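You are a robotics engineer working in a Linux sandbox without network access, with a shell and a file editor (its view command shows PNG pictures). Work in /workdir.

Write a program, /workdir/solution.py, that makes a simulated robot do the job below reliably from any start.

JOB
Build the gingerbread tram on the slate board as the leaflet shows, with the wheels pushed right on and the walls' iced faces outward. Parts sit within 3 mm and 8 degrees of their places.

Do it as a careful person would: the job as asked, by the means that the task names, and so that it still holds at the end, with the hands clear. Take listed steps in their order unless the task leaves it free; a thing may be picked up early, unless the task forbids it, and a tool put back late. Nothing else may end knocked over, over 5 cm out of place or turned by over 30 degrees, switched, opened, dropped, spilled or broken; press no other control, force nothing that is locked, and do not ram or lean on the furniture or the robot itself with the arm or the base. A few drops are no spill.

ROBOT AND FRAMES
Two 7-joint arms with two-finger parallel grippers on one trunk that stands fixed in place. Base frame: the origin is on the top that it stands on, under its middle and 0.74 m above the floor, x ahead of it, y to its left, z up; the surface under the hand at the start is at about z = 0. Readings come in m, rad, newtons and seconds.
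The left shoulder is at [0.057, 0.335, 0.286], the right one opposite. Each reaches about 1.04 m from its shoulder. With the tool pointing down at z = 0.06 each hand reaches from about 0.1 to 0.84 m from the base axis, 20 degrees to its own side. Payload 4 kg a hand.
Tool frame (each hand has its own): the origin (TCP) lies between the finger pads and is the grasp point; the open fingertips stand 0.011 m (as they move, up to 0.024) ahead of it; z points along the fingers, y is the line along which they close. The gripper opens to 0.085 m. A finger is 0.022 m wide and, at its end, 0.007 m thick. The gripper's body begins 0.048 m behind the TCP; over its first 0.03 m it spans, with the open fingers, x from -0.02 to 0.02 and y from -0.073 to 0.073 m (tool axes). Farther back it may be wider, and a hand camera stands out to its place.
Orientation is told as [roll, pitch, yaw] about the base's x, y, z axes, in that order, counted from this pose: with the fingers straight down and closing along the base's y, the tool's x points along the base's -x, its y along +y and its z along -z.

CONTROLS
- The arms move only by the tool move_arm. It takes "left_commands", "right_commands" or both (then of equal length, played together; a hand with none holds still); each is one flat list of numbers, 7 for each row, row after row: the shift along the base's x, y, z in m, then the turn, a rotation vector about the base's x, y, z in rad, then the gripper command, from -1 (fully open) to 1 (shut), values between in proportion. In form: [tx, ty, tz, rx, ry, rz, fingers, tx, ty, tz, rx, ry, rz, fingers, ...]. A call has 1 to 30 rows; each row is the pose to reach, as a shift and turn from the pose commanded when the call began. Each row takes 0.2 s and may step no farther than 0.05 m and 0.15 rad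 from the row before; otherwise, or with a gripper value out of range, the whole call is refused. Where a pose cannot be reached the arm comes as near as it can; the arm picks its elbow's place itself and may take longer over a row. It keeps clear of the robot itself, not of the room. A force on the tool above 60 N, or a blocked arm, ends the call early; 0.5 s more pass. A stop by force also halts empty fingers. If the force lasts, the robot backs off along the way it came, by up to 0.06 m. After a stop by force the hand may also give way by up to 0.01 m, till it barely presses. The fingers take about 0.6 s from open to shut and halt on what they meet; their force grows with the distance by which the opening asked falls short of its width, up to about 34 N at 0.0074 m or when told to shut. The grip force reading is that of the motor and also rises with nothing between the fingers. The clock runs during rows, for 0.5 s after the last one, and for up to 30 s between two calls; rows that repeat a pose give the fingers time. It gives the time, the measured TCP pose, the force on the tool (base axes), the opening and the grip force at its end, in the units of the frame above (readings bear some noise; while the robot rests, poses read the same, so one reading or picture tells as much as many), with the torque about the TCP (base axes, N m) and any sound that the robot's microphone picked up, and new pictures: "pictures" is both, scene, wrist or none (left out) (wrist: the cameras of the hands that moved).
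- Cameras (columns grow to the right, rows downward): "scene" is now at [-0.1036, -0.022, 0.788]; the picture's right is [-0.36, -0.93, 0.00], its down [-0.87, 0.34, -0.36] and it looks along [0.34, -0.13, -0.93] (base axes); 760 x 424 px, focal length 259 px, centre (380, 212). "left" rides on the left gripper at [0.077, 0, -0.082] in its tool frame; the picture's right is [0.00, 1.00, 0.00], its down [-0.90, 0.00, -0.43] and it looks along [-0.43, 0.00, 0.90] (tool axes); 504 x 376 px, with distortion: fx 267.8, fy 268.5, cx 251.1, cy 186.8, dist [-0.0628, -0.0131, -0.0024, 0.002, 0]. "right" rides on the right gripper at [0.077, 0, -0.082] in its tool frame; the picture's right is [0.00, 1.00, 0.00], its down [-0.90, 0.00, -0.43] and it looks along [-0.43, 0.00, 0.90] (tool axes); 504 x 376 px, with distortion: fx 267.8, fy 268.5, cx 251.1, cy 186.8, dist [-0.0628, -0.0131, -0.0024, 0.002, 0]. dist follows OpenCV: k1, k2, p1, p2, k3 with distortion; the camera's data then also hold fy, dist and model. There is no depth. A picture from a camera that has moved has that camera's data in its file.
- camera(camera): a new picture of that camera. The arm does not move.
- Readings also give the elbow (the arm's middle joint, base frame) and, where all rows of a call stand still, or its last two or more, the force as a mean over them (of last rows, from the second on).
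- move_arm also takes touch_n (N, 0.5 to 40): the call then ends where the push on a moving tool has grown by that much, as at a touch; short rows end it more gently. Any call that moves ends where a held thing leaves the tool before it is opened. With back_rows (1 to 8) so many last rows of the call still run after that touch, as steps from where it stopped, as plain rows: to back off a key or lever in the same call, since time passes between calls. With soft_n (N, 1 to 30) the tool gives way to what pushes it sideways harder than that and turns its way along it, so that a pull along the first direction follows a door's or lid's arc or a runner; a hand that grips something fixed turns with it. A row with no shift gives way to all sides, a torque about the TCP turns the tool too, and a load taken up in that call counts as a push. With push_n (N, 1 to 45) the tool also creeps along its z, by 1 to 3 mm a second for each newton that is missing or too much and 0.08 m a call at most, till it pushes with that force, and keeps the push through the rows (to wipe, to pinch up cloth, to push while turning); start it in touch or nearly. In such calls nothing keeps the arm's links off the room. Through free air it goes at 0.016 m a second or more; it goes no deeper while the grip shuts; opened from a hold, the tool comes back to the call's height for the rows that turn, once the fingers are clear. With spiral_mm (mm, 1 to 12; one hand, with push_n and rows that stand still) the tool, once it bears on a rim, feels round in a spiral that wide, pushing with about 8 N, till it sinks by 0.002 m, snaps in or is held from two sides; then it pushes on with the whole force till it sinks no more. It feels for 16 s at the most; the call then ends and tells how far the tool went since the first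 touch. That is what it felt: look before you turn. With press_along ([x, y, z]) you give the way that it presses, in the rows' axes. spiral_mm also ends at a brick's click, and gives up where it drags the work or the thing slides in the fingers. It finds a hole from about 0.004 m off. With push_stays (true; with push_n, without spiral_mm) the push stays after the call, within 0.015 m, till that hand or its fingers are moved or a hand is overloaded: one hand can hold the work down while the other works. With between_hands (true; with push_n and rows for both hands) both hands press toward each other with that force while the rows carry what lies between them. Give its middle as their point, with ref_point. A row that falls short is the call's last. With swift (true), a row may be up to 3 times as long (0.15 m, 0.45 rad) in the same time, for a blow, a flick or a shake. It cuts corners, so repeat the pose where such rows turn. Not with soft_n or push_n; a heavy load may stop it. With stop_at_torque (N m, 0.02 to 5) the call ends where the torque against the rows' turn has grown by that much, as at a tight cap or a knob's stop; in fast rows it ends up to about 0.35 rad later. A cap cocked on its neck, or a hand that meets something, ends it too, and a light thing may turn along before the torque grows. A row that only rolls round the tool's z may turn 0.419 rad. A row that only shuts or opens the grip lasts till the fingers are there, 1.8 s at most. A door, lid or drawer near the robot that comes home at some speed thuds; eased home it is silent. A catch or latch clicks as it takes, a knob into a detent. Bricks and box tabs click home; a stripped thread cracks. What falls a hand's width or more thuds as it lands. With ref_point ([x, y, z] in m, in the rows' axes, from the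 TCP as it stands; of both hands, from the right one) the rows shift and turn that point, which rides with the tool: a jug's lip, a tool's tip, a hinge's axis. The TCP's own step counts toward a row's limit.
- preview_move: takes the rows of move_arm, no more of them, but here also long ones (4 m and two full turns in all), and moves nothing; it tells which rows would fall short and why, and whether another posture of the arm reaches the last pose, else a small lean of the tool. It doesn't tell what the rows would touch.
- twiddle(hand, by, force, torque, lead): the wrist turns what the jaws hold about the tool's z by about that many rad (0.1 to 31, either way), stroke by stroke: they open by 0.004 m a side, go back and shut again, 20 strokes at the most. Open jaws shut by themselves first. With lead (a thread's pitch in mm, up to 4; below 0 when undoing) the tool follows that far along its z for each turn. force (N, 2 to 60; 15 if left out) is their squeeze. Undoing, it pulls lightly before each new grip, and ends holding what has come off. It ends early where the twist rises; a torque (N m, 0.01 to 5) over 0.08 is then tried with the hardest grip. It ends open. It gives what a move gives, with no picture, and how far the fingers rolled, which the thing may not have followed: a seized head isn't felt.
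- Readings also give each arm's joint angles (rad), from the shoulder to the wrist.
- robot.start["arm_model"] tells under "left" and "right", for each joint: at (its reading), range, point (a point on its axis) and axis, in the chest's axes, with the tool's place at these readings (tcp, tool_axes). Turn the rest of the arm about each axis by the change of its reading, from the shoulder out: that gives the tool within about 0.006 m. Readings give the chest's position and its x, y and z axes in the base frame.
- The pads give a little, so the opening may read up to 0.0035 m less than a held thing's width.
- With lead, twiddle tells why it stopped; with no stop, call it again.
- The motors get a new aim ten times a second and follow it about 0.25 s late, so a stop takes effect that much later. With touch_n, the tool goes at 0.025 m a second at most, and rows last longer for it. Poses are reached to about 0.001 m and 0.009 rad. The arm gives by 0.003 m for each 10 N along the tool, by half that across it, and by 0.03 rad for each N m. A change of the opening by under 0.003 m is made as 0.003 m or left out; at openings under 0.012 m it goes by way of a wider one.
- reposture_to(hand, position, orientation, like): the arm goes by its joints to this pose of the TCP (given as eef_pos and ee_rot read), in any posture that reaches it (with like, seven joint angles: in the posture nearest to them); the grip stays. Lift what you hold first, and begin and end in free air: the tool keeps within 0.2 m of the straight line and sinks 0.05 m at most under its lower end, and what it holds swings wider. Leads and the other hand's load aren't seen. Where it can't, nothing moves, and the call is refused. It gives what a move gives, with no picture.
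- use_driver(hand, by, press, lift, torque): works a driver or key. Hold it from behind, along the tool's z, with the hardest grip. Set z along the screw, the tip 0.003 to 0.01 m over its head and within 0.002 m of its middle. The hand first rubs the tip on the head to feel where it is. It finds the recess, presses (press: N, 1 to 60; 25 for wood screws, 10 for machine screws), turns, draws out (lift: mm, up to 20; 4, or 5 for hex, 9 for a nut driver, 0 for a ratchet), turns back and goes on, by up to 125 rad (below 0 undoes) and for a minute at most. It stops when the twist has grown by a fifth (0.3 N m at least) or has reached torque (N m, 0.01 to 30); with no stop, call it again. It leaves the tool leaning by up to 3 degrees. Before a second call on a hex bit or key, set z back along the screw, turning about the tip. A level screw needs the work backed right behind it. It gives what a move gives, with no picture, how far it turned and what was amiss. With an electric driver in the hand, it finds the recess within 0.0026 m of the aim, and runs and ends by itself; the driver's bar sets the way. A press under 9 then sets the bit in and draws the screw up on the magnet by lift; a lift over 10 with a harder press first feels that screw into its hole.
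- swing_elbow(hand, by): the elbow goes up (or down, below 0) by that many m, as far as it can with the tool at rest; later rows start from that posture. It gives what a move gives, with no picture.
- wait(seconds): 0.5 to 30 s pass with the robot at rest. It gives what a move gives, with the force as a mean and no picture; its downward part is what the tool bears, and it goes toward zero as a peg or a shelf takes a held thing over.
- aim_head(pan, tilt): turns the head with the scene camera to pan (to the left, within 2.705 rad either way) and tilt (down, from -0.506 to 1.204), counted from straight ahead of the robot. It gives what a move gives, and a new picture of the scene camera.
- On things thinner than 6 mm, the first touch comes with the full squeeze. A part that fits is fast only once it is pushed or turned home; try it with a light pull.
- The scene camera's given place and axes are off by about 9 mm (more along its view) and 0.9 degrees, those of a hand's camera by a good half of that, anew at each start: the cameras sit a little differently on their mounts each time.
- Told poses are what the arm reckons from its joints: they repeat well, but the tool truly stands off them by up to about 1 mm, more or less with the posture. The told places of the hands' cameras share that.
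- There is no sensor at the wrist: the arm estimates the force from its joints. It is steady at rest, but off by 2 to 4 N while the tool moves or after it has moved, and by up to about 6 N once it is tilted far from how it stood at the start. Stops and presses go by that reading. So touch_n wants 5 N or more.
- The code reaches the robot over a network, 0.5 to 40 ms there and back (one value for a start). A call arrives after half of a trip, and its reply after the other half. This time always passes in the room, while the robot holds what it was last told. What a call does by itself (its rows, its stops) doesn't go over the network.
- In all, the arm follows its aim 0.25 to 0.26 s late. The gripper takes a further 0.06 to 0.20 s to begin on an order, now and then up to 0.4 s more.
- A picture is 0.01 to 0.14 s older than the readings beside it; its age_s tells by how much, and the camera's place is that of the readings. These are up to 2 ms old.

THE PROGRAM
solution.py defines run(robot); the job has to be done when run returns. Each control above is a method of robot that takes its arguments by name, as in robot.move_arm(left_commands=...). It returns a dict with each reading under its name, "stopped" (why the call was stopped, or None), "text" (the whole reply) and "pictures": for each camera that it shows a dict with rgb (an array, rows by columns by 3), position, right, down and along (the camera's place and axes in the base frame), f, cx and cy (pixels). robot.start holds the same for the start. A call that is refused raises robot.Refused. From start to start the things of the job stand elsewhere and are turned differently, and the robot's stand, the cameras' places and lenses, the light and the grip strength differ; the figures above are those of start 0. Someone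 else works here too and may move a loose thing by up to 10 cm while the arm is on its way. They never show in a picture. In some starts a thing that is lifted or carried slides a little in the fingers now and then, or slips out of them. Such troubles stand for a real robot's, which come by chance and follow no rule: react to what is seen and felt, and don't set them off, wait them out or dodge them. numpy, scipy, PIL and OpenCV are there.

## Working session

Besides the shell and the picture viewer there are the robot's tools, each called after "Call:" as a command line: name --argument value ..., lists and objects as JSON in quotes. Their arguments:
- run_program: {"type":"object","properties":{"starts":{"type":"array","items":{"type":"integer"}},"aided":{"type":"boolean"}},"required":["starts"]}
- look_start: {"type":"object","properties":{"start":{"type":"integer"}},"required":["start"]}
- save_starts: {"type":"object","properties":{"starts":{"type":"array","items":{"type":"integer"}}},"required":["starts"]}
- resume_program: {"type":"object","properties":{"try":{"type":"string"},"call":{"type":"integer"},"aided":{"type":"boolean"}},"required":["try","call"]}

Start 0 reads:
clock: 0.0
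left_eef_pos: [0.4112, 0.2053, 0.2737]
left_ee_rot: [-0.002, -0.002, -0.002]
left_ft_force: [0.0, 0.0, 0.0]
left_moment: [0.0, 0.0, 0.0]
left_grip_width: 0.0851
left_finger_force: 0.1
left_joint angles: [-0.555, 0.471, -1.295, 1.73, 0.471, 1.302, 2.3]
left_elbow: [0.2129, 0.436, 0.6629]
right_eef_pos: [0.4261, -0.1725, 0.3434]
right_ee_rot: [0.002, 0.0, 0.0]
right_ft_force: [0.0, 0.0, 0.0]
right_moment: [0.0, 0.0, 0.0]
right_grip_width: 0.0851
right_finger_force: 0.0
right_joint angles: [-0.185, 0.297, -0.799, 1.485, 0.213, 1.449, 2.524]
right_elbow: [0.1751, -0.359, 0.69]
chest position: [-0.0, -0.0001, 0.2858]
chest axes: [[1.0, 0.0, 0.0], [0.0, 1.0, 0.0], [0.0, 0.0, 1.0]]
head pan, tilt: [-0.37, 1.201]
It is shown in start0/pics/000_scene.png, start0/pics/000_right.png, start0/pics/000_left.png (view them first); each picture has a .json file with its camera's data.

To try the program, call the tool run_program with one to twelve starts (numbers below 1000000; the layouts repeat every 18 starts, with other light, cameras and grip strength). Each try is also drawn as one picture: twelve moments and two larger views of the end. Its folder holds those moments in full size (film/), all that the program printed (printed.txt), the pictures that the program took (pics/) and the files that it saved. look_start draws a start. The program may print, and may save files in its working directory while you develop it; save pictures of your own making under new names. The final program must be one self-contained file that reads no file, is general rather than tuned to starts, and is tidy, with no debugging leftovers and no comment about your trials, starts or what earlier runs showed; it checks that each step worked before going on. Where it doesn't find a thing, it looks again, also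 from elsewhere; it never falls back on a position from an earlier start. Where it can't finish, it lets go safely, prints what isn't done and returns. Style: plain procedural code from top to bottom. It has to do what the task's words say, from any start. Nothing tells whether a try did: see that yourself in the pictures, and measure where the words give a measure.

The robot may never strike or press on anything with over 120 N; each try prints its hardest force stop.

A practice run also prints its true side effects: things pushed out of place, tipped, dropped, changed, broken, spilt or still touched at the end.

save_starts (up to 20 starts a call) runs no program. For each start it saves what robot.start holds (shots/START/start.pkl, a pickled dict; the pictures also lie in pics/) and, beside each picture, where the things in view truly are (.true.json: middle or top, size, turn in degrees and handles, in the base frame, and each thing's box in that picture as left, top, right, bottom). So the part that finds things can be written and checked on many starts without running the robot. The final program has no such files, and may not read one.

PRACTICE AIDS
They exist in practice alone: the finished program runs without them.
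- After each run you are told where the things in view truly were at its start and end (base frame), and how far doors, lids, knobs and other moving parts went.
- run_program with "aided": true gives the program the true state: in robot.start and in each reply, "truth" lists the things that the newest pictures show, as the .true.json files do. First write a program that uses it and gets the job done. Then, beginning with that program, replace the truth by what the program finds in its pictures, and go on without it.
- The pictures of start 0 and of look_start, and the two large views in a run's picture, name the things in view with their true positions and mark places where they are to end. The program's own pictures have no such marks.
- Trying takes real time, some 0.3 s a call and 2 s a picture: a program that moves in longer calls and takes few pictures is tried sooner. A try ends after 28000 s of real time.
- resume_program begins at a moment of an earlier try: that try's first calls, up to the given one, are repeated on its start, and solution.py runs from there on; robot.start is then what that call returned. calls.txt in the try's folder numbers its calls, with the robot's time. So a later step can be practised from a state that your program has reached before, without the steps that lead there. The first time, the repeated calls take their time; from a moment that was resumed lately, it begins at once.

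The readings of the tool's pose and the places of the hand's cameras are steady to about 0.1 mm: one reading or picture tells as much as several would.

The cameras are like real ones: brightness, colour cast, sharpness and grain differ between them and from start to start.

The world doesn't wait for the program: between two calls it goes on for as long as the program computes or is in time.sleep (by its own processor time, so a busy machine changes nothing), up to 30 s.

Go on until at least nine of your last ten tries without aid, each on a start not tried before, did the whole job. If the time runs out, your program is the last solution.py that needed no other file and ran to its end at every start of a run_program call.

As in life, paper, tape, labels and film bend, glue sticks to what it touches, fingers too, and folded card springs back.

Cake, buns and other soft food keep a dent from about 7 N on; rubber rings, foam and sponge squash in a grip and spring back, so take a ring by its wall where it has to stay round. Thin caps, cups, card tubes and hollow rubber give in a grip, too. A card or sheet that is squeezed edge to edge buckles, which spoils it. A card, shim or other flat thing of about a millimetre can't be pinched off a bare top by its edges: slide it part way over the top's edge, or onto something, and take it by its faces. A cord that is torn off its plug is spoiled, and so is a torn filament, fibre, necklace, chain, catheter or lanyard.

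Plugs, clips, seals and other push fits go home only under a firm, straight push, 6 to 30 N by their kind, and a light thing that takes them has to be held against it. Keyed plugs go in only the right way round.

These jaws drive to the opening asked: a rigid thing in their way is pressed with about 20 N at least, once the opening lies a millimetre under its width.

```bash
cd /workdir; ls -laR . | head -50; cat start0/pics/*.json; nproc; free -g; python3 -c "import cv2, scipy, numpy, sys; print(cv2.__version__, scipy.__version__, numpy.__version__, sys.version)"
```

```text
.:
total 16
drwxr-xr-x  4 agent agent 4096 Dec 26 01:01 .
drwxr-xr-x 22 root  root  4096 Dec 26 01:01 ..
drwxr-xr-x  2 agent agent 4096 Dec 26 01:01 pics
drwxr-xr-x  3 agent agent 4096 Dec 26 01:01 start0

./pics:
total 8
drwxr-xr-x 2 agent agent 4096 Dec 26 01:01 .
drwxr-xr-x 4 agent agent 4096 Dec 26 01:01 ..

./start0:
total 12
drwxr-xr-x 3 agent agent 4096 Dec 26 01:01 .
drwxr-xr-x 4 agent agent 4096 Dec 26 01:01 ..
drwxr-xr-x 2 agent agent 4096 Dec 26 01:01 pics

./start0/pics:
total 1104
drwxr-xr-x 2 agent agent   4096 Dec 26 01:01 .
drwxr-xr-x 3 agent agent   4096 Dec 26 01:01 ..
-rw-r--r-- 1 agent agent    275 Jan  1  1970 000_left.json
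-rw-r--r-- 1 agent agent 267317 Jan  1  1970 000_left.png
-rw-r--r-- 1 agent agent    273 Jan  1  1970 000_right.json
-rw-r--r-- 1 agent agent 286275 Jan  1  1970 000_right.png
-rw-r--r-- 1 agent agent    198 Jan  1  1970 000_scene.json
-rw-r--r-- 1 agent agent 550860 Jan  1  1970 000_scene.png
{"position": [0.3346, 0.2057, 0.3547], "right": [0.0013, 1.0, -0.0016], "down": [0.9021, -0.0005, 0.4317], "along": [0.4317, -0.002, -0.9021], "f": 267.8, "cx": 251.1, "cy": 186.8, "fy": 268.5, "dist": [-0.0628, -0.0131, -0.0024, 0.002, 0], "model": "radial", "age_s": 0.039}{"position": [0.3483, -0.1715, 0.4248], "right": [0.0003, 1.0, 0.0008], "down": [0.9024, -0.0006, 0.431], "along": [0.431, 0.0006, -0.9024], "f": 267.8, "cx": 251.1, "cy": 186.8, "fy": 268.5, "dist": [-0.0628, -0.0131, -0.0024, 0.002, 0], "model": "radial", "age_s": 0.025}{"position": [-0.1036, -0.022, 0.788], "right": [-0.3621, -0.9321, 0.0], "down": [-0.8688, 0.3375, -0.3624], "along": [0.3378, -0.1312, -0.932], "f": 259.2, "cx": 380.0, "cy": 212.0, "age_s": 0.031}2
               total        used        free      shared  buff/cache   available
Mem:               3           0           3           0           0           3
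Swap:              0           0           0
4.12.0 1.16.1 2.3.5 3.13.15 (main, Aug  5 2026, 12:25:43) [GCC 15.3.0]
```

View /workdir/start0/pics/000_scene.png

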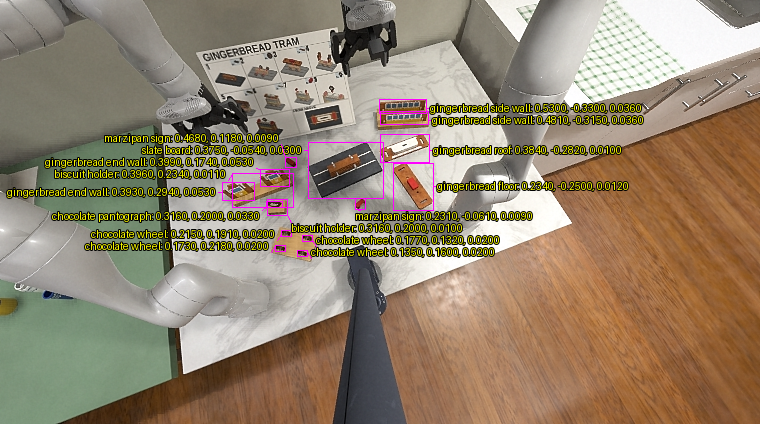

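View /workdir/start0/pics/000_right.png

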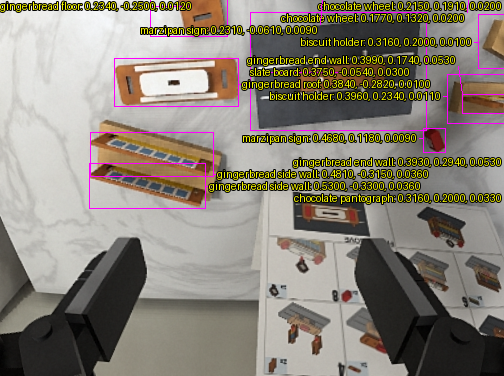

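View /workdir/start0/pics/000_left.png

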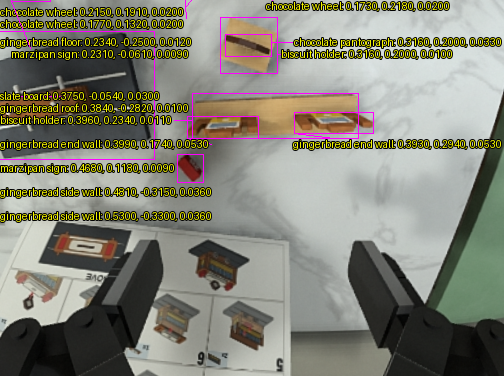

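Call:
save_starts --starts '[0,1,2,3,4,5,6,7,8,9,10,11,12,13,14,15,16,17]'

```text
shots/0: start.pkl, pics/000_scene.true.json, pics/000_right.true.json, pics/000_left.true.json
shots/1: start.pkl, pics/000_scene.true.json, pics/000_right.true.json, pics/000_left.true.json
shots/2: start.pkl, pics/000_scene.true.json, pics/000_right.true.json, pics/000_left.true.json
shots/3: start.pkl, pics/000_scene.true.json, pics/000_right.true.json, pics/000_left.true.json
shots/4: start.pkl, pics/000_scene.true.json, pics/000_right.true.json, pics/000_left.true.json
shots/5: start.pkl, pics/000_scene.true.json, pics/000_right.true.json, pics/000_left.true.json
shots/6: start.pkl, pics/000_scene.true.json, pics/000_right.true.json, pics/000_left.true.json
shots/7: start.pkl, pics/000_scene.true.json, pics/000_right.true.json, pics/000_left.true.json
shots/8: start.pkl, pics/000_scene.true.json, pics/000_right.true.json, pics/000_left.true.json
shots/9: start.pkl, pics/000_scene.true.json, pics/000_right.true.json, pics/000_left.true.json
shots/10: start.pkl, pics/000_scene.true.json, pics/000_right.true.json, pics/000_left.true.json
shots/11: start.pkl, pics/000_scene.true.json, pics/000_right.true.json, pics/000_left.true.json
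shots/12: start.pkl, pics/000_scene.true.json, pics/000_right.true.json, pics/000_left.true.json
shots/13: start.pkl, pics/000_scene.true.json, pics/000_right.true.json, pics/000_left.true.json
shots/14: start.pkl, pics/000_scene.true.json, pics/000_right.true.json, pics/000_left.true.json
shots/15: start.pkl, pics/000_scene.true.json, pics/000_right.true.json, pics/000_left.true.json
shots/16: start.pkl, pics/000_scene.true.json, pics/000_right.true.json, pics/000_left.true.json
shots/17: start.pkl, pics/000_scene.true.json, pics/000_right.true.json, pics/000_left.true.json
```

Call:
look_start --start 1

```text
clock: 0.0
left_eef_pos: [0.4589, 0.2909, 0.3149]
left_ee_rot: [0.0, 0.0, 0.0]
left_ft_force: [0.0, 0.0, 0.0]
left_moment: [0.0, 0.0, 0.0]
left_grip_width: 0.0852
left_finger_force: 0.2
left_joint angles: [-0.702, 0.466, -1.215, 1.546, 0.44, 1.435, 2.602]
left_elbow: [0.1937, 0.456, 0.664]
right_eef_pos: [0.4466, -0.1086, 0.244]
right_ee_rot: [0.0, 0.0, 0.0]
right_ft_force: [0.0, 0.0, 0.0]
right_moment: [0.0, 0.0, 0.0]
right_grip_width: 0.0852
right_finger_force: 0.0
right_joint angles: [0.159, 0.435, -0.525, 1.578, 0.229, 1.192, 2.412]
right_elbow: [0.2331, -0.3079, 0.6689]
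chest position: [-0.0001, 0.0001, 0.2857]
chest axes: [[1.0, 0.0, 0.0], [0.0, 1.0, 0.0], [0.0, 0.0, 1.0]]
head pan, tilt: [-0.028, 1.108]
pictures: runs/002_start1/pics/000_scene.png, runs/002_start1/pics/000_right.png, runs/002_start1/pics/000_left.png
```

```bash
cd /workdir; cat shots/0/pics/000_scene.true.json; echo; python3 -c "
import pickle
d=pickle.load(open('shots/0/start.pkl','rb'))
for k,v in d.items():
    if k=='pictures':
        for c,p in v.items(): print(c,{a:(b if a!='rgb' else b.shape) for a,b in p.items()})
    else: print(k,repr(v))
"; ls -R shots/0 runs
```

```text
{"time_s": 0.0, "things": [{"name": "slate board", "centre": [0.375, -0.054, 0.03], "size": [0.23, 0.13, 0.059], "yaw": -84.0, "tilt": 0, "foot_top_z": [0.0, 0.059], "box": [308, 142, 383, 198]}, {"name": "chocolate wheel", "centre": [0.173, 0.218, 0.02], "size": [0.028, 0.028, 0.011], "yaw": -123.0, "tilt": 90, "foot_top_z": [0.002, 0.037], "box": [275, 245, 285, 251]}, {"name": "chocolate wheel", "centre": [0.215, 0.191, 0.02], "size": [0.028, 0.028, 0.011], "yaw": -123.0, "tilt": 90, "foot_top_z": [0.002, 0.037], "box": [281, 230, 291, 236]}, {"name": "chocolate wheel", "centre": [0.135, 0.16, 0.02], "size": [0.028, 0.028, 0.011], "yaw": -123.0, "tilt": 90, "foot_top_z": [0.002, 0.037], "box": [297, 250, 307, 256]}, {"name": "chocolate wheel", "centre": [0.177, 0.132, 0.02], "size": [0.028, 0.028, 0.011], "yaw": -123.0, "tilt": 90, "foot_top_z": [0.002, 0.037], "box": [302, 235, 312, 241]}, {"name": "gingerbread floor", "centre": [0.234, -0.25, 0.012], "size": [0.176, 0.054, 0.024], "yaw": -170.0, "tilt": 0, "foot_top_z": [0.0, 0.024], "box": [393, 163, 433, 210]}, {"name": "gingerbread end wall", "centre": [0.393, 0.294, 0.053], "size": [0.074, 0.006, 0.09], "yaw": -87.0, "tilt": 0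, "foot_top_z": [0.008, 0.098], "box": [222, 182, 254, 200]}, {"name": "gingerbread end wall", "centre": [0.399, 0.174, 0.053], "size": [0.074, 0.006, 0.09], "yaw": -87.0, "tilt": 0, "foot_top_z": [0.008, 0.098], "box": [260, 169, 289, 186]}, {"name": "gingerbread side wall", "centre": [0.481, -0.315, 0.036], "size": [0.168, 0.006, 0.06], "yaw": -107.0, "tilt": 0, "foot_top_z": [0.006, 0.066], "box": [380, 111, 428, 124]}, {"name": "gingerbread side wall", "centre": [0.53, -0.33, 0.036], "size": [0.168, 0.006, 0.06], "yaw": -107.0, "tilt": 0, "foot_top_z": [0.006, 0.066], "box": [379, 99, 426, 113]}, {"name": "gingerbread roof", "centre": [0.384, -0.282, 0.01], "size": [0.176, 0.056, 0.02], "yaw": -88.0, "tilt": 0, "foot_top_z": [0.0, 0.02], "box": [380, 134, 429, 162]}, {"name": "marzipan sign", "centre": [0.468, 0.118, 0.009], "size": [0.034, 0.015, 0.018], "yaw": 36.0, "tilt": 0, "foot_top_z": [0.0, 0.018], "box": [285, 157, 296, 167]}, {"name": "marzipan sign", "centre": [0.231, -0.061, 0.009], "size": [0.034, 0.015, 0.018], "yaw": -65.0, "tilt": 0, "foot_top_z": [0.0, 0.018], "box": [355, 198, 365, 209]}, {"name": "chocolate pantograph", "centre": [0.316, 0.2, 0.033], "size": [0.05, 0.006, 0.051], "yaw": -107.0, "tilt": 0, "foot_top_z": [0.007, 0.058], "box": [266, 201, 282, 207]}, {"name": "biscuit holder", "centre": [0.396, 0.234, 0.011], "size": [0.2, 0.044, 0.022], "yaw": -87.0, "tilt": 0, "foot_top_z": [0.0, 0.022], "box": [232, 173, 293, 207]}, {"name": "biscuit holder", "centre": [0.316, 0.2, 0.01], "size": [0.056, 0.044, 0.02], "yaw": -107.0, "tilt": 0, "foot_top_z": [0.0, 0.02], "box": [267, 199, 287, 215]}]}
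stopped None
text 'clock: 0.0\nleft_eef_pos: [0.4112, 0.2053, 0.2737]\nleft_ee_rot: [-0.002, -0.002, -0.002]\nleft_ft_force: [0.0, 0.0, 0.0]\nleft_moment: [0.0, 0.0, 0.0]\nleft_grip_width: 0.0851\nleft_finger_force: 0.1\nleft_joint angles: [-0.555, 0.471, -1.295, 1.73, 0.471, 1.302, 2.3]\nleft_elbow: [0.2129, 0.436, 0.6629]\nright_eef_pos: [0.4261, -0.1725, 0.3434]\nright_ee_rot: [0.002, 0.0, 0.0]\nright_ft_force: [0.0, 0.0, 0.0]\nright_moment: [0.0, 0.0, 0.0]\nright_grip_width: 0.0851\nright_finger_force: 0.0\nright_joint angles: [-0.185, 0.297, -0.799, 1.485, 0.213, 1.449, 2.524]\nright_elbow: [0.1751, -0.359, 0.69]\nchest position: [-0.0, -0.0001, 0.2858]\nchest axes: [[1.0, 0.0, 0.0], [0.0, 1.0, 0.0], [0.0, 0.0, 1.0]]\nhead pan, tilt: [-0.37, 1.201]'
clock 0.0
left_eef_pos [0.4112, 0.2053, 0.2737]
left_ee_rot [-0.002, -0.002, -0.002]
left_ft_force [0.0, 0.0, 0.0]
left_moment [0.0, 0.0, 0.0]
left_grip_width 0.0851
left_finger_force 0.1
left_joint angles [-0.555, 0.471, -1.295, 1.73, 0.471, 1.302, 2.3]
left_elbow [0.2129, 0.436, 0.6629]
right_eef_pos [0.4261, -0.1725, 0.3434]
right_ee_rot [0.002, 0.0, 0.0]
right_ft_force [0.0, 0.0, 0.0]
right_moment [0.0, 0.0, 0.0]
right_grip_width 0.0851
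right_finger_force 0.0
right_joint angles [-0.185, 0.297, -0.799, 1.485, 0.213, 1.449, 2.524]
right_elbow [0.1751, -0.359, 0.69]
chest position [-0.0, -0.0001, 0.2858]
chest axes [[1.0, 0.0, 0.0], [0.0, 1.0, 0.0], [0.0, 0.0, 1.0]]
head pan, tilt [-0.37, 1.201]
scene {'position': array([-0.1036, -0.022 ,  0.788 ]), 'right': array([-0.3621, -0.9321,  0.    ]), 'down': array([-0.8688,  0.3375, -0.3624]), 'along': array([ 0.3378, -0.1312, -0.932 ]), 'f': 259.2, 'cx': 380.0, 'cy': 212.0, 'age_s': 0.031, 'rgb': (424, 760, 3)}
right {'position': array([ 0.3483, -0.1715,  0.4248]), 'right': array([3.e-04, 1.e+00, 8.e-04]), 'down': array([ 9.024e-01, -6.000e-04,  4.310e-01]), 'along': array([ 4.310e-01,  6.000e-04, -9.024e-01]), 'f': 267.8, 'cx': 251.1, 'cy': 186.8, 'fy': 268.5, 'dist': array([-0.0628, -0.0131, -0.0024,  0.002 ,  0.    ]), 'model': 'radial', 'age_s': 0.025, 'rgb': (376, 504, 3)}
left {'position': array([0.3346, 0.2057, 0.3547]), 'right': array([ 0.0013,  1.    , -0.0016]), 'down': array([ 9.021e-01, -5.000e-04,  4.317e-01]), 'along': array([ 0.4317, -0.002 , -0.9021]), 'f': 267.8, 'cx': 251.1, 'cy': 186.8, 'fy': 268.5, 'dist': array([-0.0628, -0.0131, -0.0024,  0.002 ,  0.    ]), 'model': 'radial', 'age_s': 0.039, 'rgb': (376, 504, 3)}
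arm_model {'left': {'at': [-0.55501, 0.47194, -1.29503, 1.73032, 0.47054, 1.30219, 2.30104], 'range': [[-3.05433, 3.05433], [-2.19911, 2.19911], [-3.05433, 3.05433], [0.03491, 2.53073], [-3.05433, 3.05433], [-2.04204, 2.04204], [-3.05433, 3.05433]], 'point': [[0.06, 0.33, -0.1283], [0.0572, 0.3346, 0.0], [0.1351, 0.3904, 0.1874], [0.2126, 0.4364, 0.3776], [0.3429, 0.2821, 0.3254], [0.4108, 0.2058, 0.2975], [0.4109, 0.2055, 0.1301]], 'axis': [[0.0, 0.0, -1.0], [-0.527, 0.8499, 0.0], [0.3863, 0.2395, 0.8907], [0.585, 0.683, -0.4374], [0.6428, -0.7193, -0.2636], [0.7457, 0.6663, 0.0], [0.0012, -0.0014, -1.0]], 'slides': [False, False, False, False, False, False, False], 'tcp': [0.4111, 0.2053, -0.012], 'tool_axes': [[-1.0, 0.001, -0.0012], [0.001, 1.0, -0.0014], [0.0012, -0.0014, -1.0]]}, 'right': {'at': [-0.18535, 0.29653, -0.79954, 1.48528, 0.21223, 1.4481, 2.52392], 'range': [[-3.05433, 3.05433], [-2.19911, 2.19911], [-3.05433, 3.05433], [0.03491, 2.53073], [-3.05433, 3.05433], [-2.04204, 2.04204], [-3.05433, 3.05433]], 'point': [[0.06, -0.33, -0.1283], [0.059, -0.3353, 0.0], [0.1183, -0.3529, 0.2012], [0.1752, -0.359, 0.4038], [0.3403, -0.234, 0.3798], [0.4259, -0.1729, 0.367], [0.4259, -0.1726, 0.1995]], 'axis': [[0.0, 0.0, 1.0], [0.1844, 0.9829, 0.0], [-0.2872, 0.0539, -0.9564], [-0.5455, 0.8115, 0.2095], [-0.809, -0.5752, 0.1213], [-0.5794, 0.815, 0.0005], [-0.0006, -0.001, 1.0]], 'slides': [False, False, False, False, False, False, False], 'tcp': [0.426, -0.1725, 0.0575], 'tool_axes': [[-1.0, -0.0004, -0.0006], [-0.0004, 1.0, 0.001], [0.0006, 0.001, -1.0]]}}
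runs:
002_start1

runs/002_start1:
pics

runs/002_start1/pics:
000_left.json
000_left.png
000_right.json
000_right.png
000_scene.json
000_scene.png

shots/0:
pics
start.pkl

shots/0/pics:
000_left.json
000_left.png
000_left.true.json
000_right.json
000_right.png
000_right.true.json
000_scene.json
000_scene.png
000_scene.true.json
```

View /workdir/runs/002_start1/pics/000_scene.png

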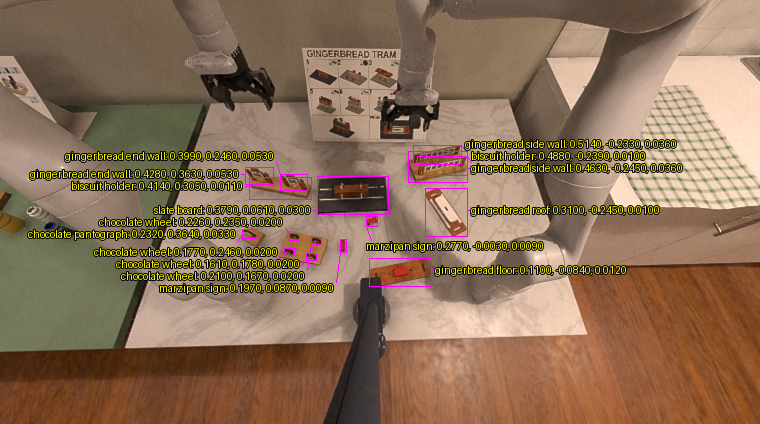

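```bash
cd /workdir; mkdir -p tmp; cat > tmp/mont.py <<'E'
import pickle, cv2, numpy as np, json
ims=[]
for s in range(18):
    d=pickle.load(open(f'shots/{s}/start.pkl','rb'))
    im=d['pictures']['scene']['rgb'][:330,130:630].copy()
    cv2.putText(im,str(s),(5,25),0,1,(255,255,0),2)
    ims.append(im)
for k in range(3):
    m=np.vstack([np.hstack(ims[6*k+3*i:6*k+3*i+3]) for i in range(2)])
    cv2.imwrite(f'tmp/m{k}.png',m[:,:,::-1])
for s in range(18):
    t=json.load(open(f'shots/{s}/pics/000_scene.true.json'))
    print('start',s)
    for x in t['things']:
        print('   ',x['name'],x['centre'],x['size'],x['yaw'],x['tilt'],[k for k in x if k not in('name','centre','size','yaw','tilt','foot_top_z','box')])
E
python3 tmp/mont.py > tmp/all.txt; head -70 tmp/all.txt; grep -v start tmp/all.txt | sed 's/\[[^]]*\]//' | awk -F']' '{print $1}' | sort | uniq -c
```

```text
start 0
    slate board [0.375, -0.054, 0.03] [0.23, 0.13, 0.059] -84.0 0 []
    chocolate wheel [0.173, 0.218, 0.02] [0.028, 0.028, 0.011] -123.0 90 []
    chocolate wheel [0.215, 0.191, 0.02] [0.028, 0.028, 0.011] -123.0 90 []
    chocolate wheel [0.135, 0.16, 0.02] [0.028, 0.028, 0.011] -123.0 90 []
    chocolate wheel [0.177, 0.132, 0.02] [0.028, 0.028, 0.011] -123.0 90 []
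    gingerbread floor [0.234, -0.25, 0.012] [0.176, 0.054, 0.024] -170.0 0 []
    gingerbread end wall [0.393, 0.294, 0.053] [0.074, 0.006, 0.09] -87.0 0 []
    gingerbread end wall [0.399, 0.174, 0.053] [0.074, 0.006, 0.09] -87.0 0 []
    gingerbread side wall [0.481, -0.315, 0.036] [0.168, 0.006, 0.06] -107.0 0 []
    gingerbread side wall [0.53, -0.33, 0.036] [0.168, 0.006, 0.06] -107.0 0 []
    gingerbread roof [0.384, -0.282, 0.01] [0.176, 0.056, 0.02] -88.0 0 []
    marzipan sign [0.468, 0.118, 0.009] [0.034, 0.015, 0.018] 36.0 0 []
    marzipan sign [0.231, -0.061, 0.009] [0.034, 0.015, 0.018] -65.0 0 []
    chocolate pantograph [0.316, 0.2, 0.033] [0.05, 0.006, 0.051] -107.0 0 []
    biscuit holder [0.396, 0.234, 0.011] [0.2, 0.044, 0.022] -87.0 0 []
    biscuit holder [0.316, 0.2, 0.01] [0.056, 0.044, 0.02] -107.0 0 []
start 1
    slate board [0.379, 0.061, 0.03] [0.23, 0.13, 0.059] -88.0 0 []
    chocolate wheel [0.177, 0.246, 0.02] [0.028, 0.028, 0.011] -103.0 90 []
    chocolate wheel [0.226, 0.235, 0.02] [0.028, 0.028, 0.011] -103.0 90 []
    chocolate wheel [0.161, 0.178, 0.02] [0.028, 0.028, 0.011] -103.0 90 []
    chocolate wheel [0.21, 0.167, 0.02] [0.028, 0.028, 0.011] -103.0 90 []
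    gingerbread floor [0.11, -0.084, 0.012] [0.176, 0.054, 0.024] -80.0 0 []
    gingerbread end wall [0.428, 0.363, 0.053] [0.074, 0.006, 0.09] -104.0 0 []
    gingerbread end wall [0.399, 0.246, 0.053] [0.074, 0.006, 0.09] -104.0 0 []
    gingerbread side wall [0.463, -0.245, 0.036] [0.168, 0.006, 0.06] -77.0 0 []
    gingerbread side wall [0.514, -0.233, 0.036] [0.168, 0.006, 0.06] -77.0 0 []
    gingerbread roof [0.31, -0.245, 0.01] [0.176, 0.056, 0.02] -155.0 0 []
    marzipan sign [0.277, -0.003, 0.009] [0.034, 0.015, 0.018] -68.0 0 []
    marzipan sign [0.197, 0.087, 0.009] [0.034, 0.015, 0.018] -179.0 0 []
    chocolate pantograph [0.232, 0.364, 0.033] [0.05, 0.006, 0.051] -115.0 0 []
    biscuit holder [0.488, -0.239, 0.01] [0.19, 0.084, 0.02] -77.0 0 []
    biscuit holder [0.414, 0.305, 0.011] [0.2, 0.044, 0.022] -104.0 0 []
start 2
    slate board [0.391, -0.077, 0.03] [0.23, 0.13, 0.059] 132.0 0 []
    chocolate wheel [0.23, 0.17, 0.02] [0.028, 0.028, 0.011] -72.0 90 []
    chocolate wheel [0.278, 0.185, 0.02] [0.028, 0.028, 0.011] -72.0 90 []
    chocolate wheel [0.251, 0.103, 0.02] [0.028, 0.028, 0.011] -72.0 90 []
    chocolate wheel [0.299, 0.118, 0.02] [0.028, 0.028, 0.011] -72.0 90 []
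    gingerbread floor [0.192, -0.284, 0.012] [0.176, 0.054, 0.024] -101.0 0 []
    gingerbread end wall [0.409, 0.276, 0.053] [0.074, 0.006, 0.09] -97.0 0 []
    gingerbread end wall [0.394, 0.156, 0.053] [0.074, 0.006, 0.09] -97.0 0 []
    gingerbread side wall [0.482, -0.358, 0.036] [0.168, 0.006, 0.06] -75.0 0 []
    gingerbread side wall [0.533, -0.345, 0.036] [0.168, 0.006, 0.06] -75.0 0 []
    gingerbread roof [0.37, -0.445, 0.01] [0.176, 0.056, 0.02] -90.0 0 []
    marzipan sign [0.502, 0.097, 0.009] [0.034, 0.015, 0.018] 126.0 0 []
    marzipan sign [0.147, -0.024, 0.009] [0.034, 0.015, 0.018] 49.0 0 []
    chocolate pantograph [0.25, 0.34, 0.033] [0.05, 0.006, 0.051] -53.0 0 []
    biscuit holder [0.507, -0.352, 0.01] [0.19, 0.084, 0.02] -75.0 0 []
    leaflet [0.657, 0.027, 0.133] [0.42, 0.193, 0.265] -82.0 0 []
start 3
    slate board [0.273, -0.032, 0.03] [0.23, 0.13, 0.059] -113.0 0 []
    chocolate wheel [0.235, 0.229, 0.02] [0.028, 0.028, 0.011] -96.0 90 []
    chocolate wheel [0.285, 0.223, 0.02] [0.028, 0.028, 0.011] -96.0 90 []
    chocolate wheel [0.228, 0.159, 0.02] [0.028, 0.028, 0.011] -96.0 90 []
    chocolate wheel [0.278, 0.154, 0.02] [0.028, 0.028, 0.011] -96.0 90 []
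    gingerbread floor [0.447, -0.064, 0.012] [0.176, 0.054, 0.024] -100.0 0 []
    gingerbread end wall [0.414, 0.345, 0.053] [0.074, 0.006, 0.09] -110.0 0 []
    gingerbread end wall [0.372, 0.232, 0.053] [0.074, 0.006, 0.09] -110.0 0 []
    gingerbread side wall [0.379, -0.328, 0.036] [0.168, 0.006, 0.06] -94.0 0 []
    gingerbread side wall [0.431, -0.331, 0.036] [0.168, 0.006, 0.06] -94.0 0 []
    gingerbread roof [0.222, -0.314, 0.01] [0.176, 0.056, 0.02] -176.0 0 []
    marzipan sign [0.133, 0.125, 0.009] [0.034, 0.015, 0.018] -136.0 0 []
    marzipan sign [0.069, -0.121, 0.009] [0.034, 0.015, 0.018] -48.0 0 []
    chocolate pantograph [0.151, 0.237, 0.033] [0.05, 0.006, 0.051] -89.0 0 []
    biscuit holder [0.405, -0.329, 0.01] [0.19, 0.084, 0.02] -94.0 0 []
    biscuit holder [0.393, 0.288, 0.011] [0.2, 0.044, 0.022] -110.0 0 []
start 4
    slate board [0.379, 0.029, 0.03] [0.23, 0.13, 0.059] -86.0 0 []
      3     biscuit holder  [0.056, 0.044, 0.02
      3     biscuit holder  [0.13, 0.084, 0.012
     10     biscuit holder  [0.19, 0.084, 0.02
     15     biscuit holder  [0.2, 0.044, 0.022
     17     chocolate pantograph  [0.05, 0.006, 0.051
     72     chocolate wheel  [0.028, 0.028, 0.011
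     36     gingerbread end wall  [0.074, 0.006, 0.09
     17     gingerbread floor  [0.176, 0.054, 0.024
     18     gingerbread roof  [0.176, 0.056, 0.02
     36     gingerbread side wall  [0.168, 0.006, 0.06
      8     leaflet  [0.42, 0.193, 0.265
     35     marzipan sign  [0.034, 0.015, 0.018
     18     slate board  [0.23, 0.13, 0.059
```

View /workdir/tmp/m0.png

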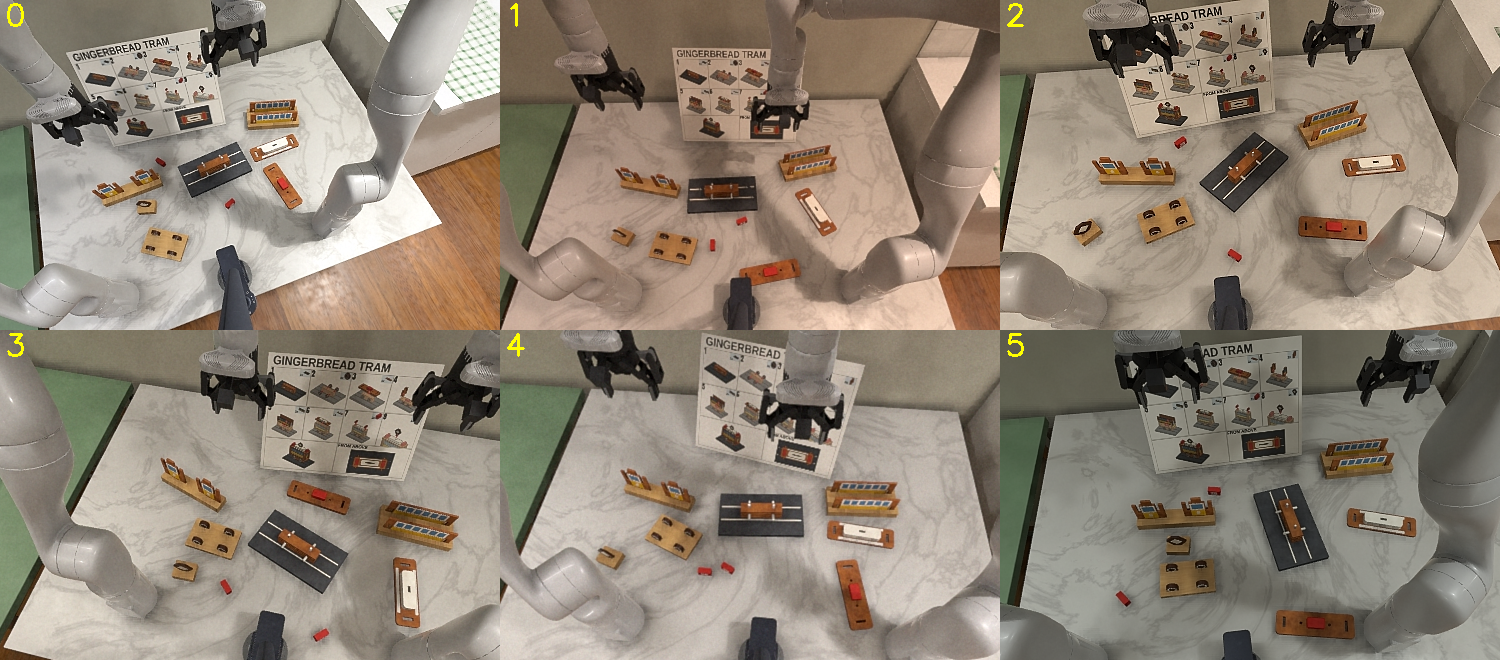

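View /workdir/tmp/m1.png

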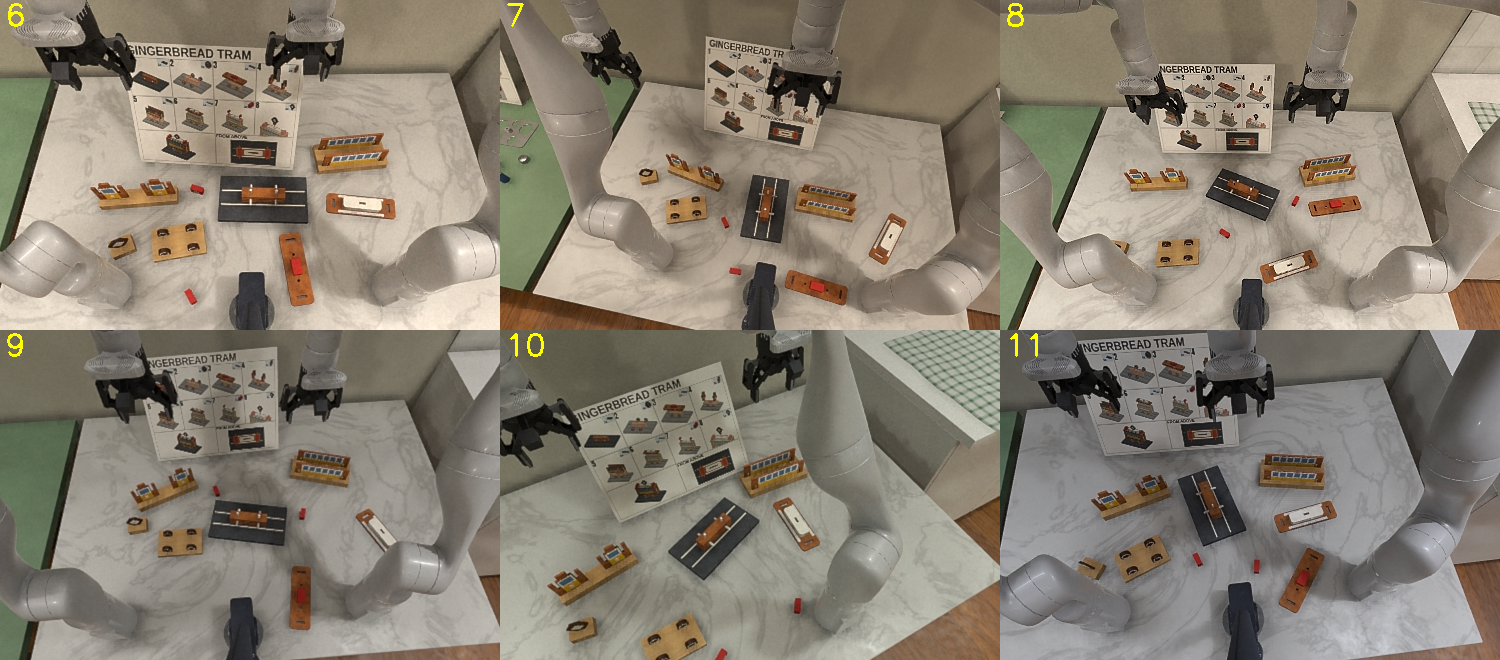

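View /workdir/tmp/m2.png

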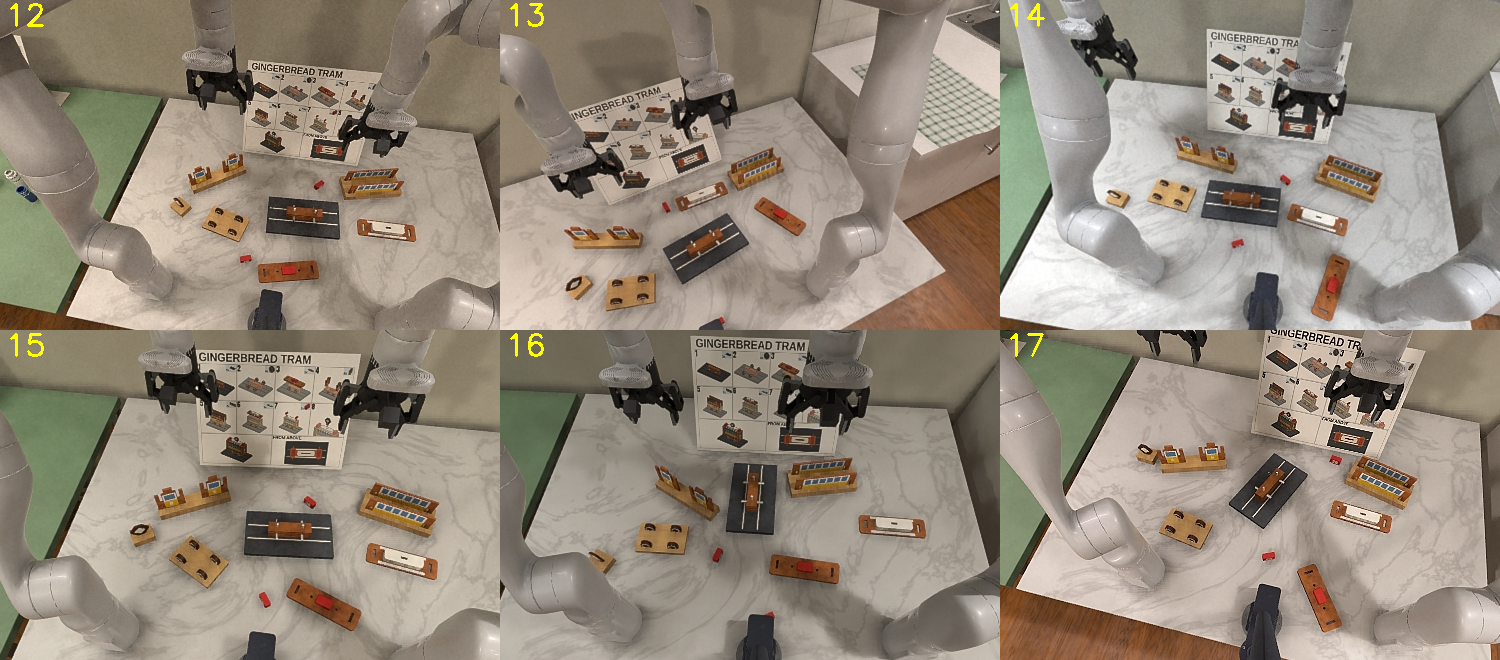

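```bash
cd /workdir; cat > tmp/all2.py <<'E'
import json,glob,pickle
for s in range(18):
    T={}
    for c in ['scene','left','right']:
        for x in json.load(open(f'shots/{s}/pics/000_{c}.true.json'))['things']:
            T[(x['name'],tuple(x['centre']))]=x
    out=[]
    for (n,c),x in sorted(T.items()):
        if n in('chocolate wheel','biscuit holder'): continue
        out.append(f"{n.split()[-2][:3]+n.split()[-1][:3] if ' ' in n else n}({c[0]:.2f},{c[1]:.2f},{x['yaw']:.0f})")
    w=[x for (n,c),x in T.items() if n=='chocolate wheel']
    print(s,' '.join(out),'W',[round(sum(x['centre'][i] for x in w)/len(w),2) for i in (0,1)],w[0]['yaw'])
    d=pickle.load(open(f'shots/{s}/start.pkl','rb'))
    print('     ',d['pictures']['scene']['position'],d['pictures']['scene']['f'],d['pictures']['left']['f'],d['pictures']['left']['dist'],d['chest position'],d['left_eef_pos'],d['right_eef_pos'])
E
python3 tmp/all2.py
```

```text
0 chopan(0.32,0.20,-107) endwal(0.39,0.29,-87) endwal(0.40,0.17,-87) ginflo(0.23,-0.25,-170) ginroo(0.38,-0.28,-88) sidwal(0.48,-0.32,-107) sidwal(0.53,-0.33,-107) marsig(0.23,-0.06,-65) marsig(0.47,0.12,36) slaboa(0.38,-0.05,-84) W [0.17, 0.18] -123.0
      [-0.1036 -0.022   0.788 ] 259.2 267.8 [-0.0628 -0.0131 -0.0024  0.002   0.    ] [-0.0, -0.0001, 0.2858] [0.4112, 0.2053, 0.2737] [0.4261, -0.1725, 0.3434]
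1 chopan(0.23,0.36,-115) endwal(0.40,0.25,-104) endwal(0.43,0.36,-104) ginflo(0.11,-0.08,-80) ginroo(0.31,-0.24,-155) sidwal(0.46,-0.24,-77) sidwal(0.51,-0.23,-77) marsig(0.20,0.09,-179) marsig(0.28,-0.00,-68) slaboa(0.38,0.06,-88) W [0.19, 0.21] -103.0
      [-0.0918 -0.0019  0.7939] 274.4 267.8 [-0.0628 -0.0131 -0.0024  0.002   0.    ] [-0.0001, 0.0001, 0.2857] [0.4589, 0.2909, 0.3149] [0.4466, -0.1086, 0.244]
2 chopan(0.25,0.34,-53) endwal(0.39,0.16,-97) endwal(0.41,0.28,-97) ginflo(0.19,-0.28,-101) ginroo(0.37,-0.45,-90) sidwal(0.48,-0.36,-75) sidwal(0.53,-0.34,-75) leaflet(0.66,0.03,-82) marsig(0.15,-0.02,49) marsig(0.50,0.10,126) slaboa(0.39,-0.08,132) W [0.26, 0.14] -72.0
      [-0.0948 -0.0073  0.7918] 334.8 267.8 [-0.0628 -0.0131 -0.0024  0.002   0.    ] [0.0, -0.0, 0.2858] [0.4444, 0.117, 0.3285] [0.5141, -0.291, 0.2553]
3 chopan(0.15,0.24,-89) endwal(0.37,0.23,-110) endwal(0.41,0.34,-110) ginflo(0.45,-0.06,-100) ginroo(0.22,-0.31,-176) sidwal(0.38,-0.33,-94) sidwal(0.43,-0.33,-94) marsig(0.07,-0.12,-48) marsig(0.13,0.12,-136) slaboa(0.27,-0.03,-113) W [0.26, 0.19] -96.0
      [-0.0956  0.0148  0.7922] 326.3 267.8 [-0.0628 -0.0131 -0.0024  0.002   0.    ] [-0.0, 0.0001, 0.2857] [0.433, 0.1541, 0.2864] [0.4807, -0.2532, 0.2982]
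4 chopan(0.21,0.41,-108) endwal(0.40,0.26,-104) endwal(0.43,0.38,-104) ginflo(0.18,-0.22,11) ginroo(0.34,-0.24,-95) sidwal(0.42,-0.25,-87) sidwal(0.47,-0.24,-87) marsig(0.20,0.16,90) marsig(0.21,0.10,-117) slaboa(0.38,0.03,-86) W [0.29, 0.26] -113.0
      [-0.0908  0.0057  0.7878] 339.3 267.8 [-0.0628 -0.0131 -0.0024  0.002   0.    ] [0.0, 0.0, 0.2857] [0.4497, 0.3054, 0.3301] [0.3748, -0.0321, 0.32]
5 chopan(0.32,0.12,-97) endwal(0.40,0.07,-93) endwal(0.41,0.19,-93) ginflo(0.09,-0.18,-100) ginroo(0.33,-0.40,-107) sidwal(0.51,-0.38,-90) sidwal(0.56,-0.38,-90) marsig(0.20,0.26,-141) marsig(0.48,0.02,79) slaboa(0.35,-0.16,9) W [0.24, 0.11] -90.0
      [-0.0911 -0.008   0.7949] 350.5 267.8 [-0.0628 -0.0131 -0.0024  0.002   0.    ] [-0.0001, 0.0, 0.2859] [0.4535, 0.0777, 0.3467] [0.4903, -0.3682, 0.271]
6 chopan(0.16,0.32,-66) endwal(0.29,0.35,-86) endwal(0.30,0.23,-86) ginflo(0.11,-0.11,8) ginroo(0.27,-0.28,-97) sidwal(0.39,-0.28,-84) sidwal(0.44,-0.27,-84) leaflet(0.49,0.09,-94) marsig(0.04,0.14,-149) marsig(0.32,0.14,72) slaboa(0.29,-0.03,-92) W [0.18, 0.18] -80.0
      [-9.69e-02  5.00e-04  7.90e-01] 334.5 267.8 [-0.0628 -0.0131 -0.0024  0.002   0.    ] [-0.0001, 0.0, 0.2858] [0.372, 0.2696, 0.333] [0.4476, -0.1046, 0.273]
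7 chopan(0.32,0.45,-64) endwal(0.34,0.24,-102) endwal(0.36,0.35,-102) ginflo(0.06,-0.15,84) ginroo(0.25,-0.36,-24) sidwal(0.30,-0.16,-92) sidwal(0.36,-0.16,-92) marsig(0.06,0.09,92) marsig(0.20,0.15,-143) slaboa(0.28,0.03,1) W [0.22, 0.29] -70.0
      [-0.0953  0.0127  0.7921] 256.9 267.8 [-0.0628 -0.0131 -0.0024  0.002   0.    ] [0.0001, -0.0001, 0.2857] [0.4865, 0.5152, 0.245] [0.3755, -0.0046, 0.3459]
8 endwal(0.42,0.40,-86) endwal(0.43,0.28,-86) ginflo(0.36,-0.28,101) ginroo(0.14,-0.11,-70) sidwal(0.47,-0.27,-78) sidwal(0.52,-0.26,-78) leaflet(0.68,0.15,-89) marsig(0.24,0.09,-123) marsig(0.37,-0.14,-28) slaboa(0.40,0.04,-113) W [0.17, 0.24] -84.0
      [-0.0911  0.0013  0.7945] 260.3 267.8 [-0.0628 -0.0131 -0.0024  0.002   0.    ] [0.0001, 0.0, 0.2857] [0.4757, 0.2636, 0.2629] [0.4385, -0.1388, 0.3139]
9 chopan(0.34,0.30,-84) endwal(0.43,0.27,-67) endwal(0.48,0.16,-67) ginflo(0.09,-0.16,-10) ginroo(0.26,-0.43,25) sidwal(0.48,-0.28,-106) sidwal(0.53,-0.30,-106) marsig(0.35,-0.21,-15) marsig(0.45,0.06,-164) slaboa(0.33,-0.04,-102) W [0.28, 0.17] -90.0
      [-0.095  -0.0057  0.7915] 294.5 267.8 [-0.0628 -0.0131 -0.0024  0.002   0.    ] [0.0002, 0.0001, 0.2858] [0.4261, 0.1728, 0.3461] [0.5025, -0.2058, 0.2447]
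10 chopan(0.30,0.21,-99) endwal(0.41,0.20,-82) endwal(0.43,0.08,-82) ginroo(0.32,-0.39,178) sidwal(0.47,-0.41,-93) sidwal(0.52,-0.42,-93) leaflet(0.66,-0.16,-89) marsig(0.09,-0.04,-57) marsig(0.11,-0.26,-36) slaboa(0.39,-0.17,-67) W [0.18, 0.04] -89.0
      [-0.0955 -0.0346  0.7984] 342.5 267.8 [-0.0628 -0.0131 -0.0024  0.002   0.    ] [0.0, 0.0, 0.286] [0.5374, 0.0824, 0.3127] [0.525, -0.4163, 0.2812]
11 chopan(0.18,0.39,-119) endwal(0.36,0.33,-73) endwal(0.39,0.22,-73) ginflo(0.09,-0.17,144) ginroo(0.27,-0.21,-80) sidwal(0.39,-0.19,-101) sidwal(0.44,-0.20,-101) leaflet(0.64,0.16,-92) marsig(0.14,-0.05,171) marsig(0.17,0.10,21) slaboa(0.34,0.06,-164) W [0.2, 0.25] -67.0
      [-0.0998 -0.0062  0.788 ] 306.5 267.8 [-0.0628 -0.0131 -0.0024  0.002   0.    ] [-0.0, -0.0001, 0.2858] [0.4676, 0.2777, 0.2649] [0.3751, -0.0344, 0.311]
12 chopan(0.31,0.34,-120) endwal(0.42,0.29,-54) endwal(0.49,0.19,-54) ginflo(0.16,-0.04,-76) ginroo(0.35,-0.33,-88) sidwal(0.48,-0.29,-76) sidwal(0.53,-0.27,-76) leaflet(0.68,-0.03,-90) marsig(0.17,0.09,111) marsig(0.48,-0.11,136) slaboa(0.35,-0.07,-86) W [0.28, 0.17] -103.0
      [-0.0891  0.0133  0.7974] 276.9 267.8 [-0.0628 -0.0131 -0.0024  0.002   0.    ] [-0.0003, -0.0001, 0.2859] [0.4221, 0.1824, 0.3473] [0.4261, -0.1743, 0.2609]
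13 chopan(0.34,0.30,-62) endwal(0.43,0.14,-115) endwal(0.48,0.25,-115) ginflo(0.31,-0.33,27) ginroo(0.49,-0.13,90) sidwal(0.48,-0.34,-87) sidwal(0.53,-0.34,-87) marsig(0.49,-0.00,-174) slaboa(0.31,-0.07,-82) W [0.27, 0.17] -106.0
      [-0.0907 -0.032   0.8015] 283.8 267.8 [-0.0628 -0.0131 -0.0024  0.002   0.    ] [-0.0001, 0.0001, 0.2858] [0.4441, 0.1189, 0.2499] [0.4289, -0.166, 0.3315]
14 chopan(0.26,0.48,-101) endwal(0.43,0.19,-100) endwal(0.45,0.31,-100) ginflo(0.09,-0.17,164) ginroo(0.28,-0.13,-100) sidwal(0.41,-0.21,-106) sidwal(0.46,-0.22,-106) marsig(0.17,0.10,117) marsig(0.40,-0.02,54) slaboa(0.30,0.10,-89) W [0.3, 0.33] -99.0
      [-0.0942  0.0099  0.7926] 283.0 267.8 [-0.0628 -0.0131 -0.0024  0.002   0.    ] [-0.0, -0.0, 0.2857] [0.5034, 0.4742, 0.2608] [0.3749, -0.0296, 0.3008]
15 chopan(0.31,0.34,-58) endwal(0.40,0.28,-64) endwal(0.46,0.18,-64) ginflo(0.18,-0.14,-112) ginroo(0.33,-0.33,-100) sidwal(0.44,-0.32,-105) sidwal(0.49,-0.33,-105) leaflet(0.68,0.04,-85) marsig(0.17,0.00,34) marsig(0.47,-0.09,51) slaboa(0.36,-0.04,-85) W [0.25, 0.18] -120.0
      [-0.0905  0.0099  0.7956] 340.0 267.8 [-0.0628 -0.0131 -0.0024  0.002   0.    ] [0.0001, 0.0002, 0.2858] [0.4958, 0.2226, 0.2715] [0.4339, -0.1526, 0.3203]
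16 chopan(0.21,0.42,-114) endwal(0.39,0.18,-121) endwal(0.45,0.28,-121) ginflo(0.22,-0.10,-95) ginroo(0.36,-0.34,88) sidwal(0.47,-0.16,-79) sidwal(0.53,-0.15,-79) marsig(0.09,-0.01,117) marsig(0.24,0.12,-19) slaboa(0.43,0.04,-1) W [0.29, 0.28] -90.0
      [-0.0918  0.0044  0.794 ] 329.8 267.8 [-0.0628 -0.0131 -0.0024  0.002   0.    ] [-0.0, 0.0002, 0.2861] [0.4724, 0.2692, 0.2453] [0.3676, -0.0798, 0.3444]
17 chopan(0.41,0.46,-95) endwal(0.40,0.37,-71) endwal(0.44,0.25,-71) ginflo(0.10,-0.13,-147) ginroo(0.37,-0.22,-95) sidwal(0.46,-0.25,-105) sidwal(0.51,-0.27,-105) leaflet(0.68,-0.04,-91) marsig(0.18,0.02,114) marsig(0.54,-0.12,-99) slaboa(0.39,0.07,-24) W [0.2, 0.27] -99.0
      [-0.1012  0.0143  0.788 ] 302.2 267.8 [-0.0628 -0.0131 -0.0024  0.002   0.    ] [0.0001, -0.0001, 0.2857] [0.4881, 0.3267, 0.3197] [0.4514, -0.0899, 0.2888]
```

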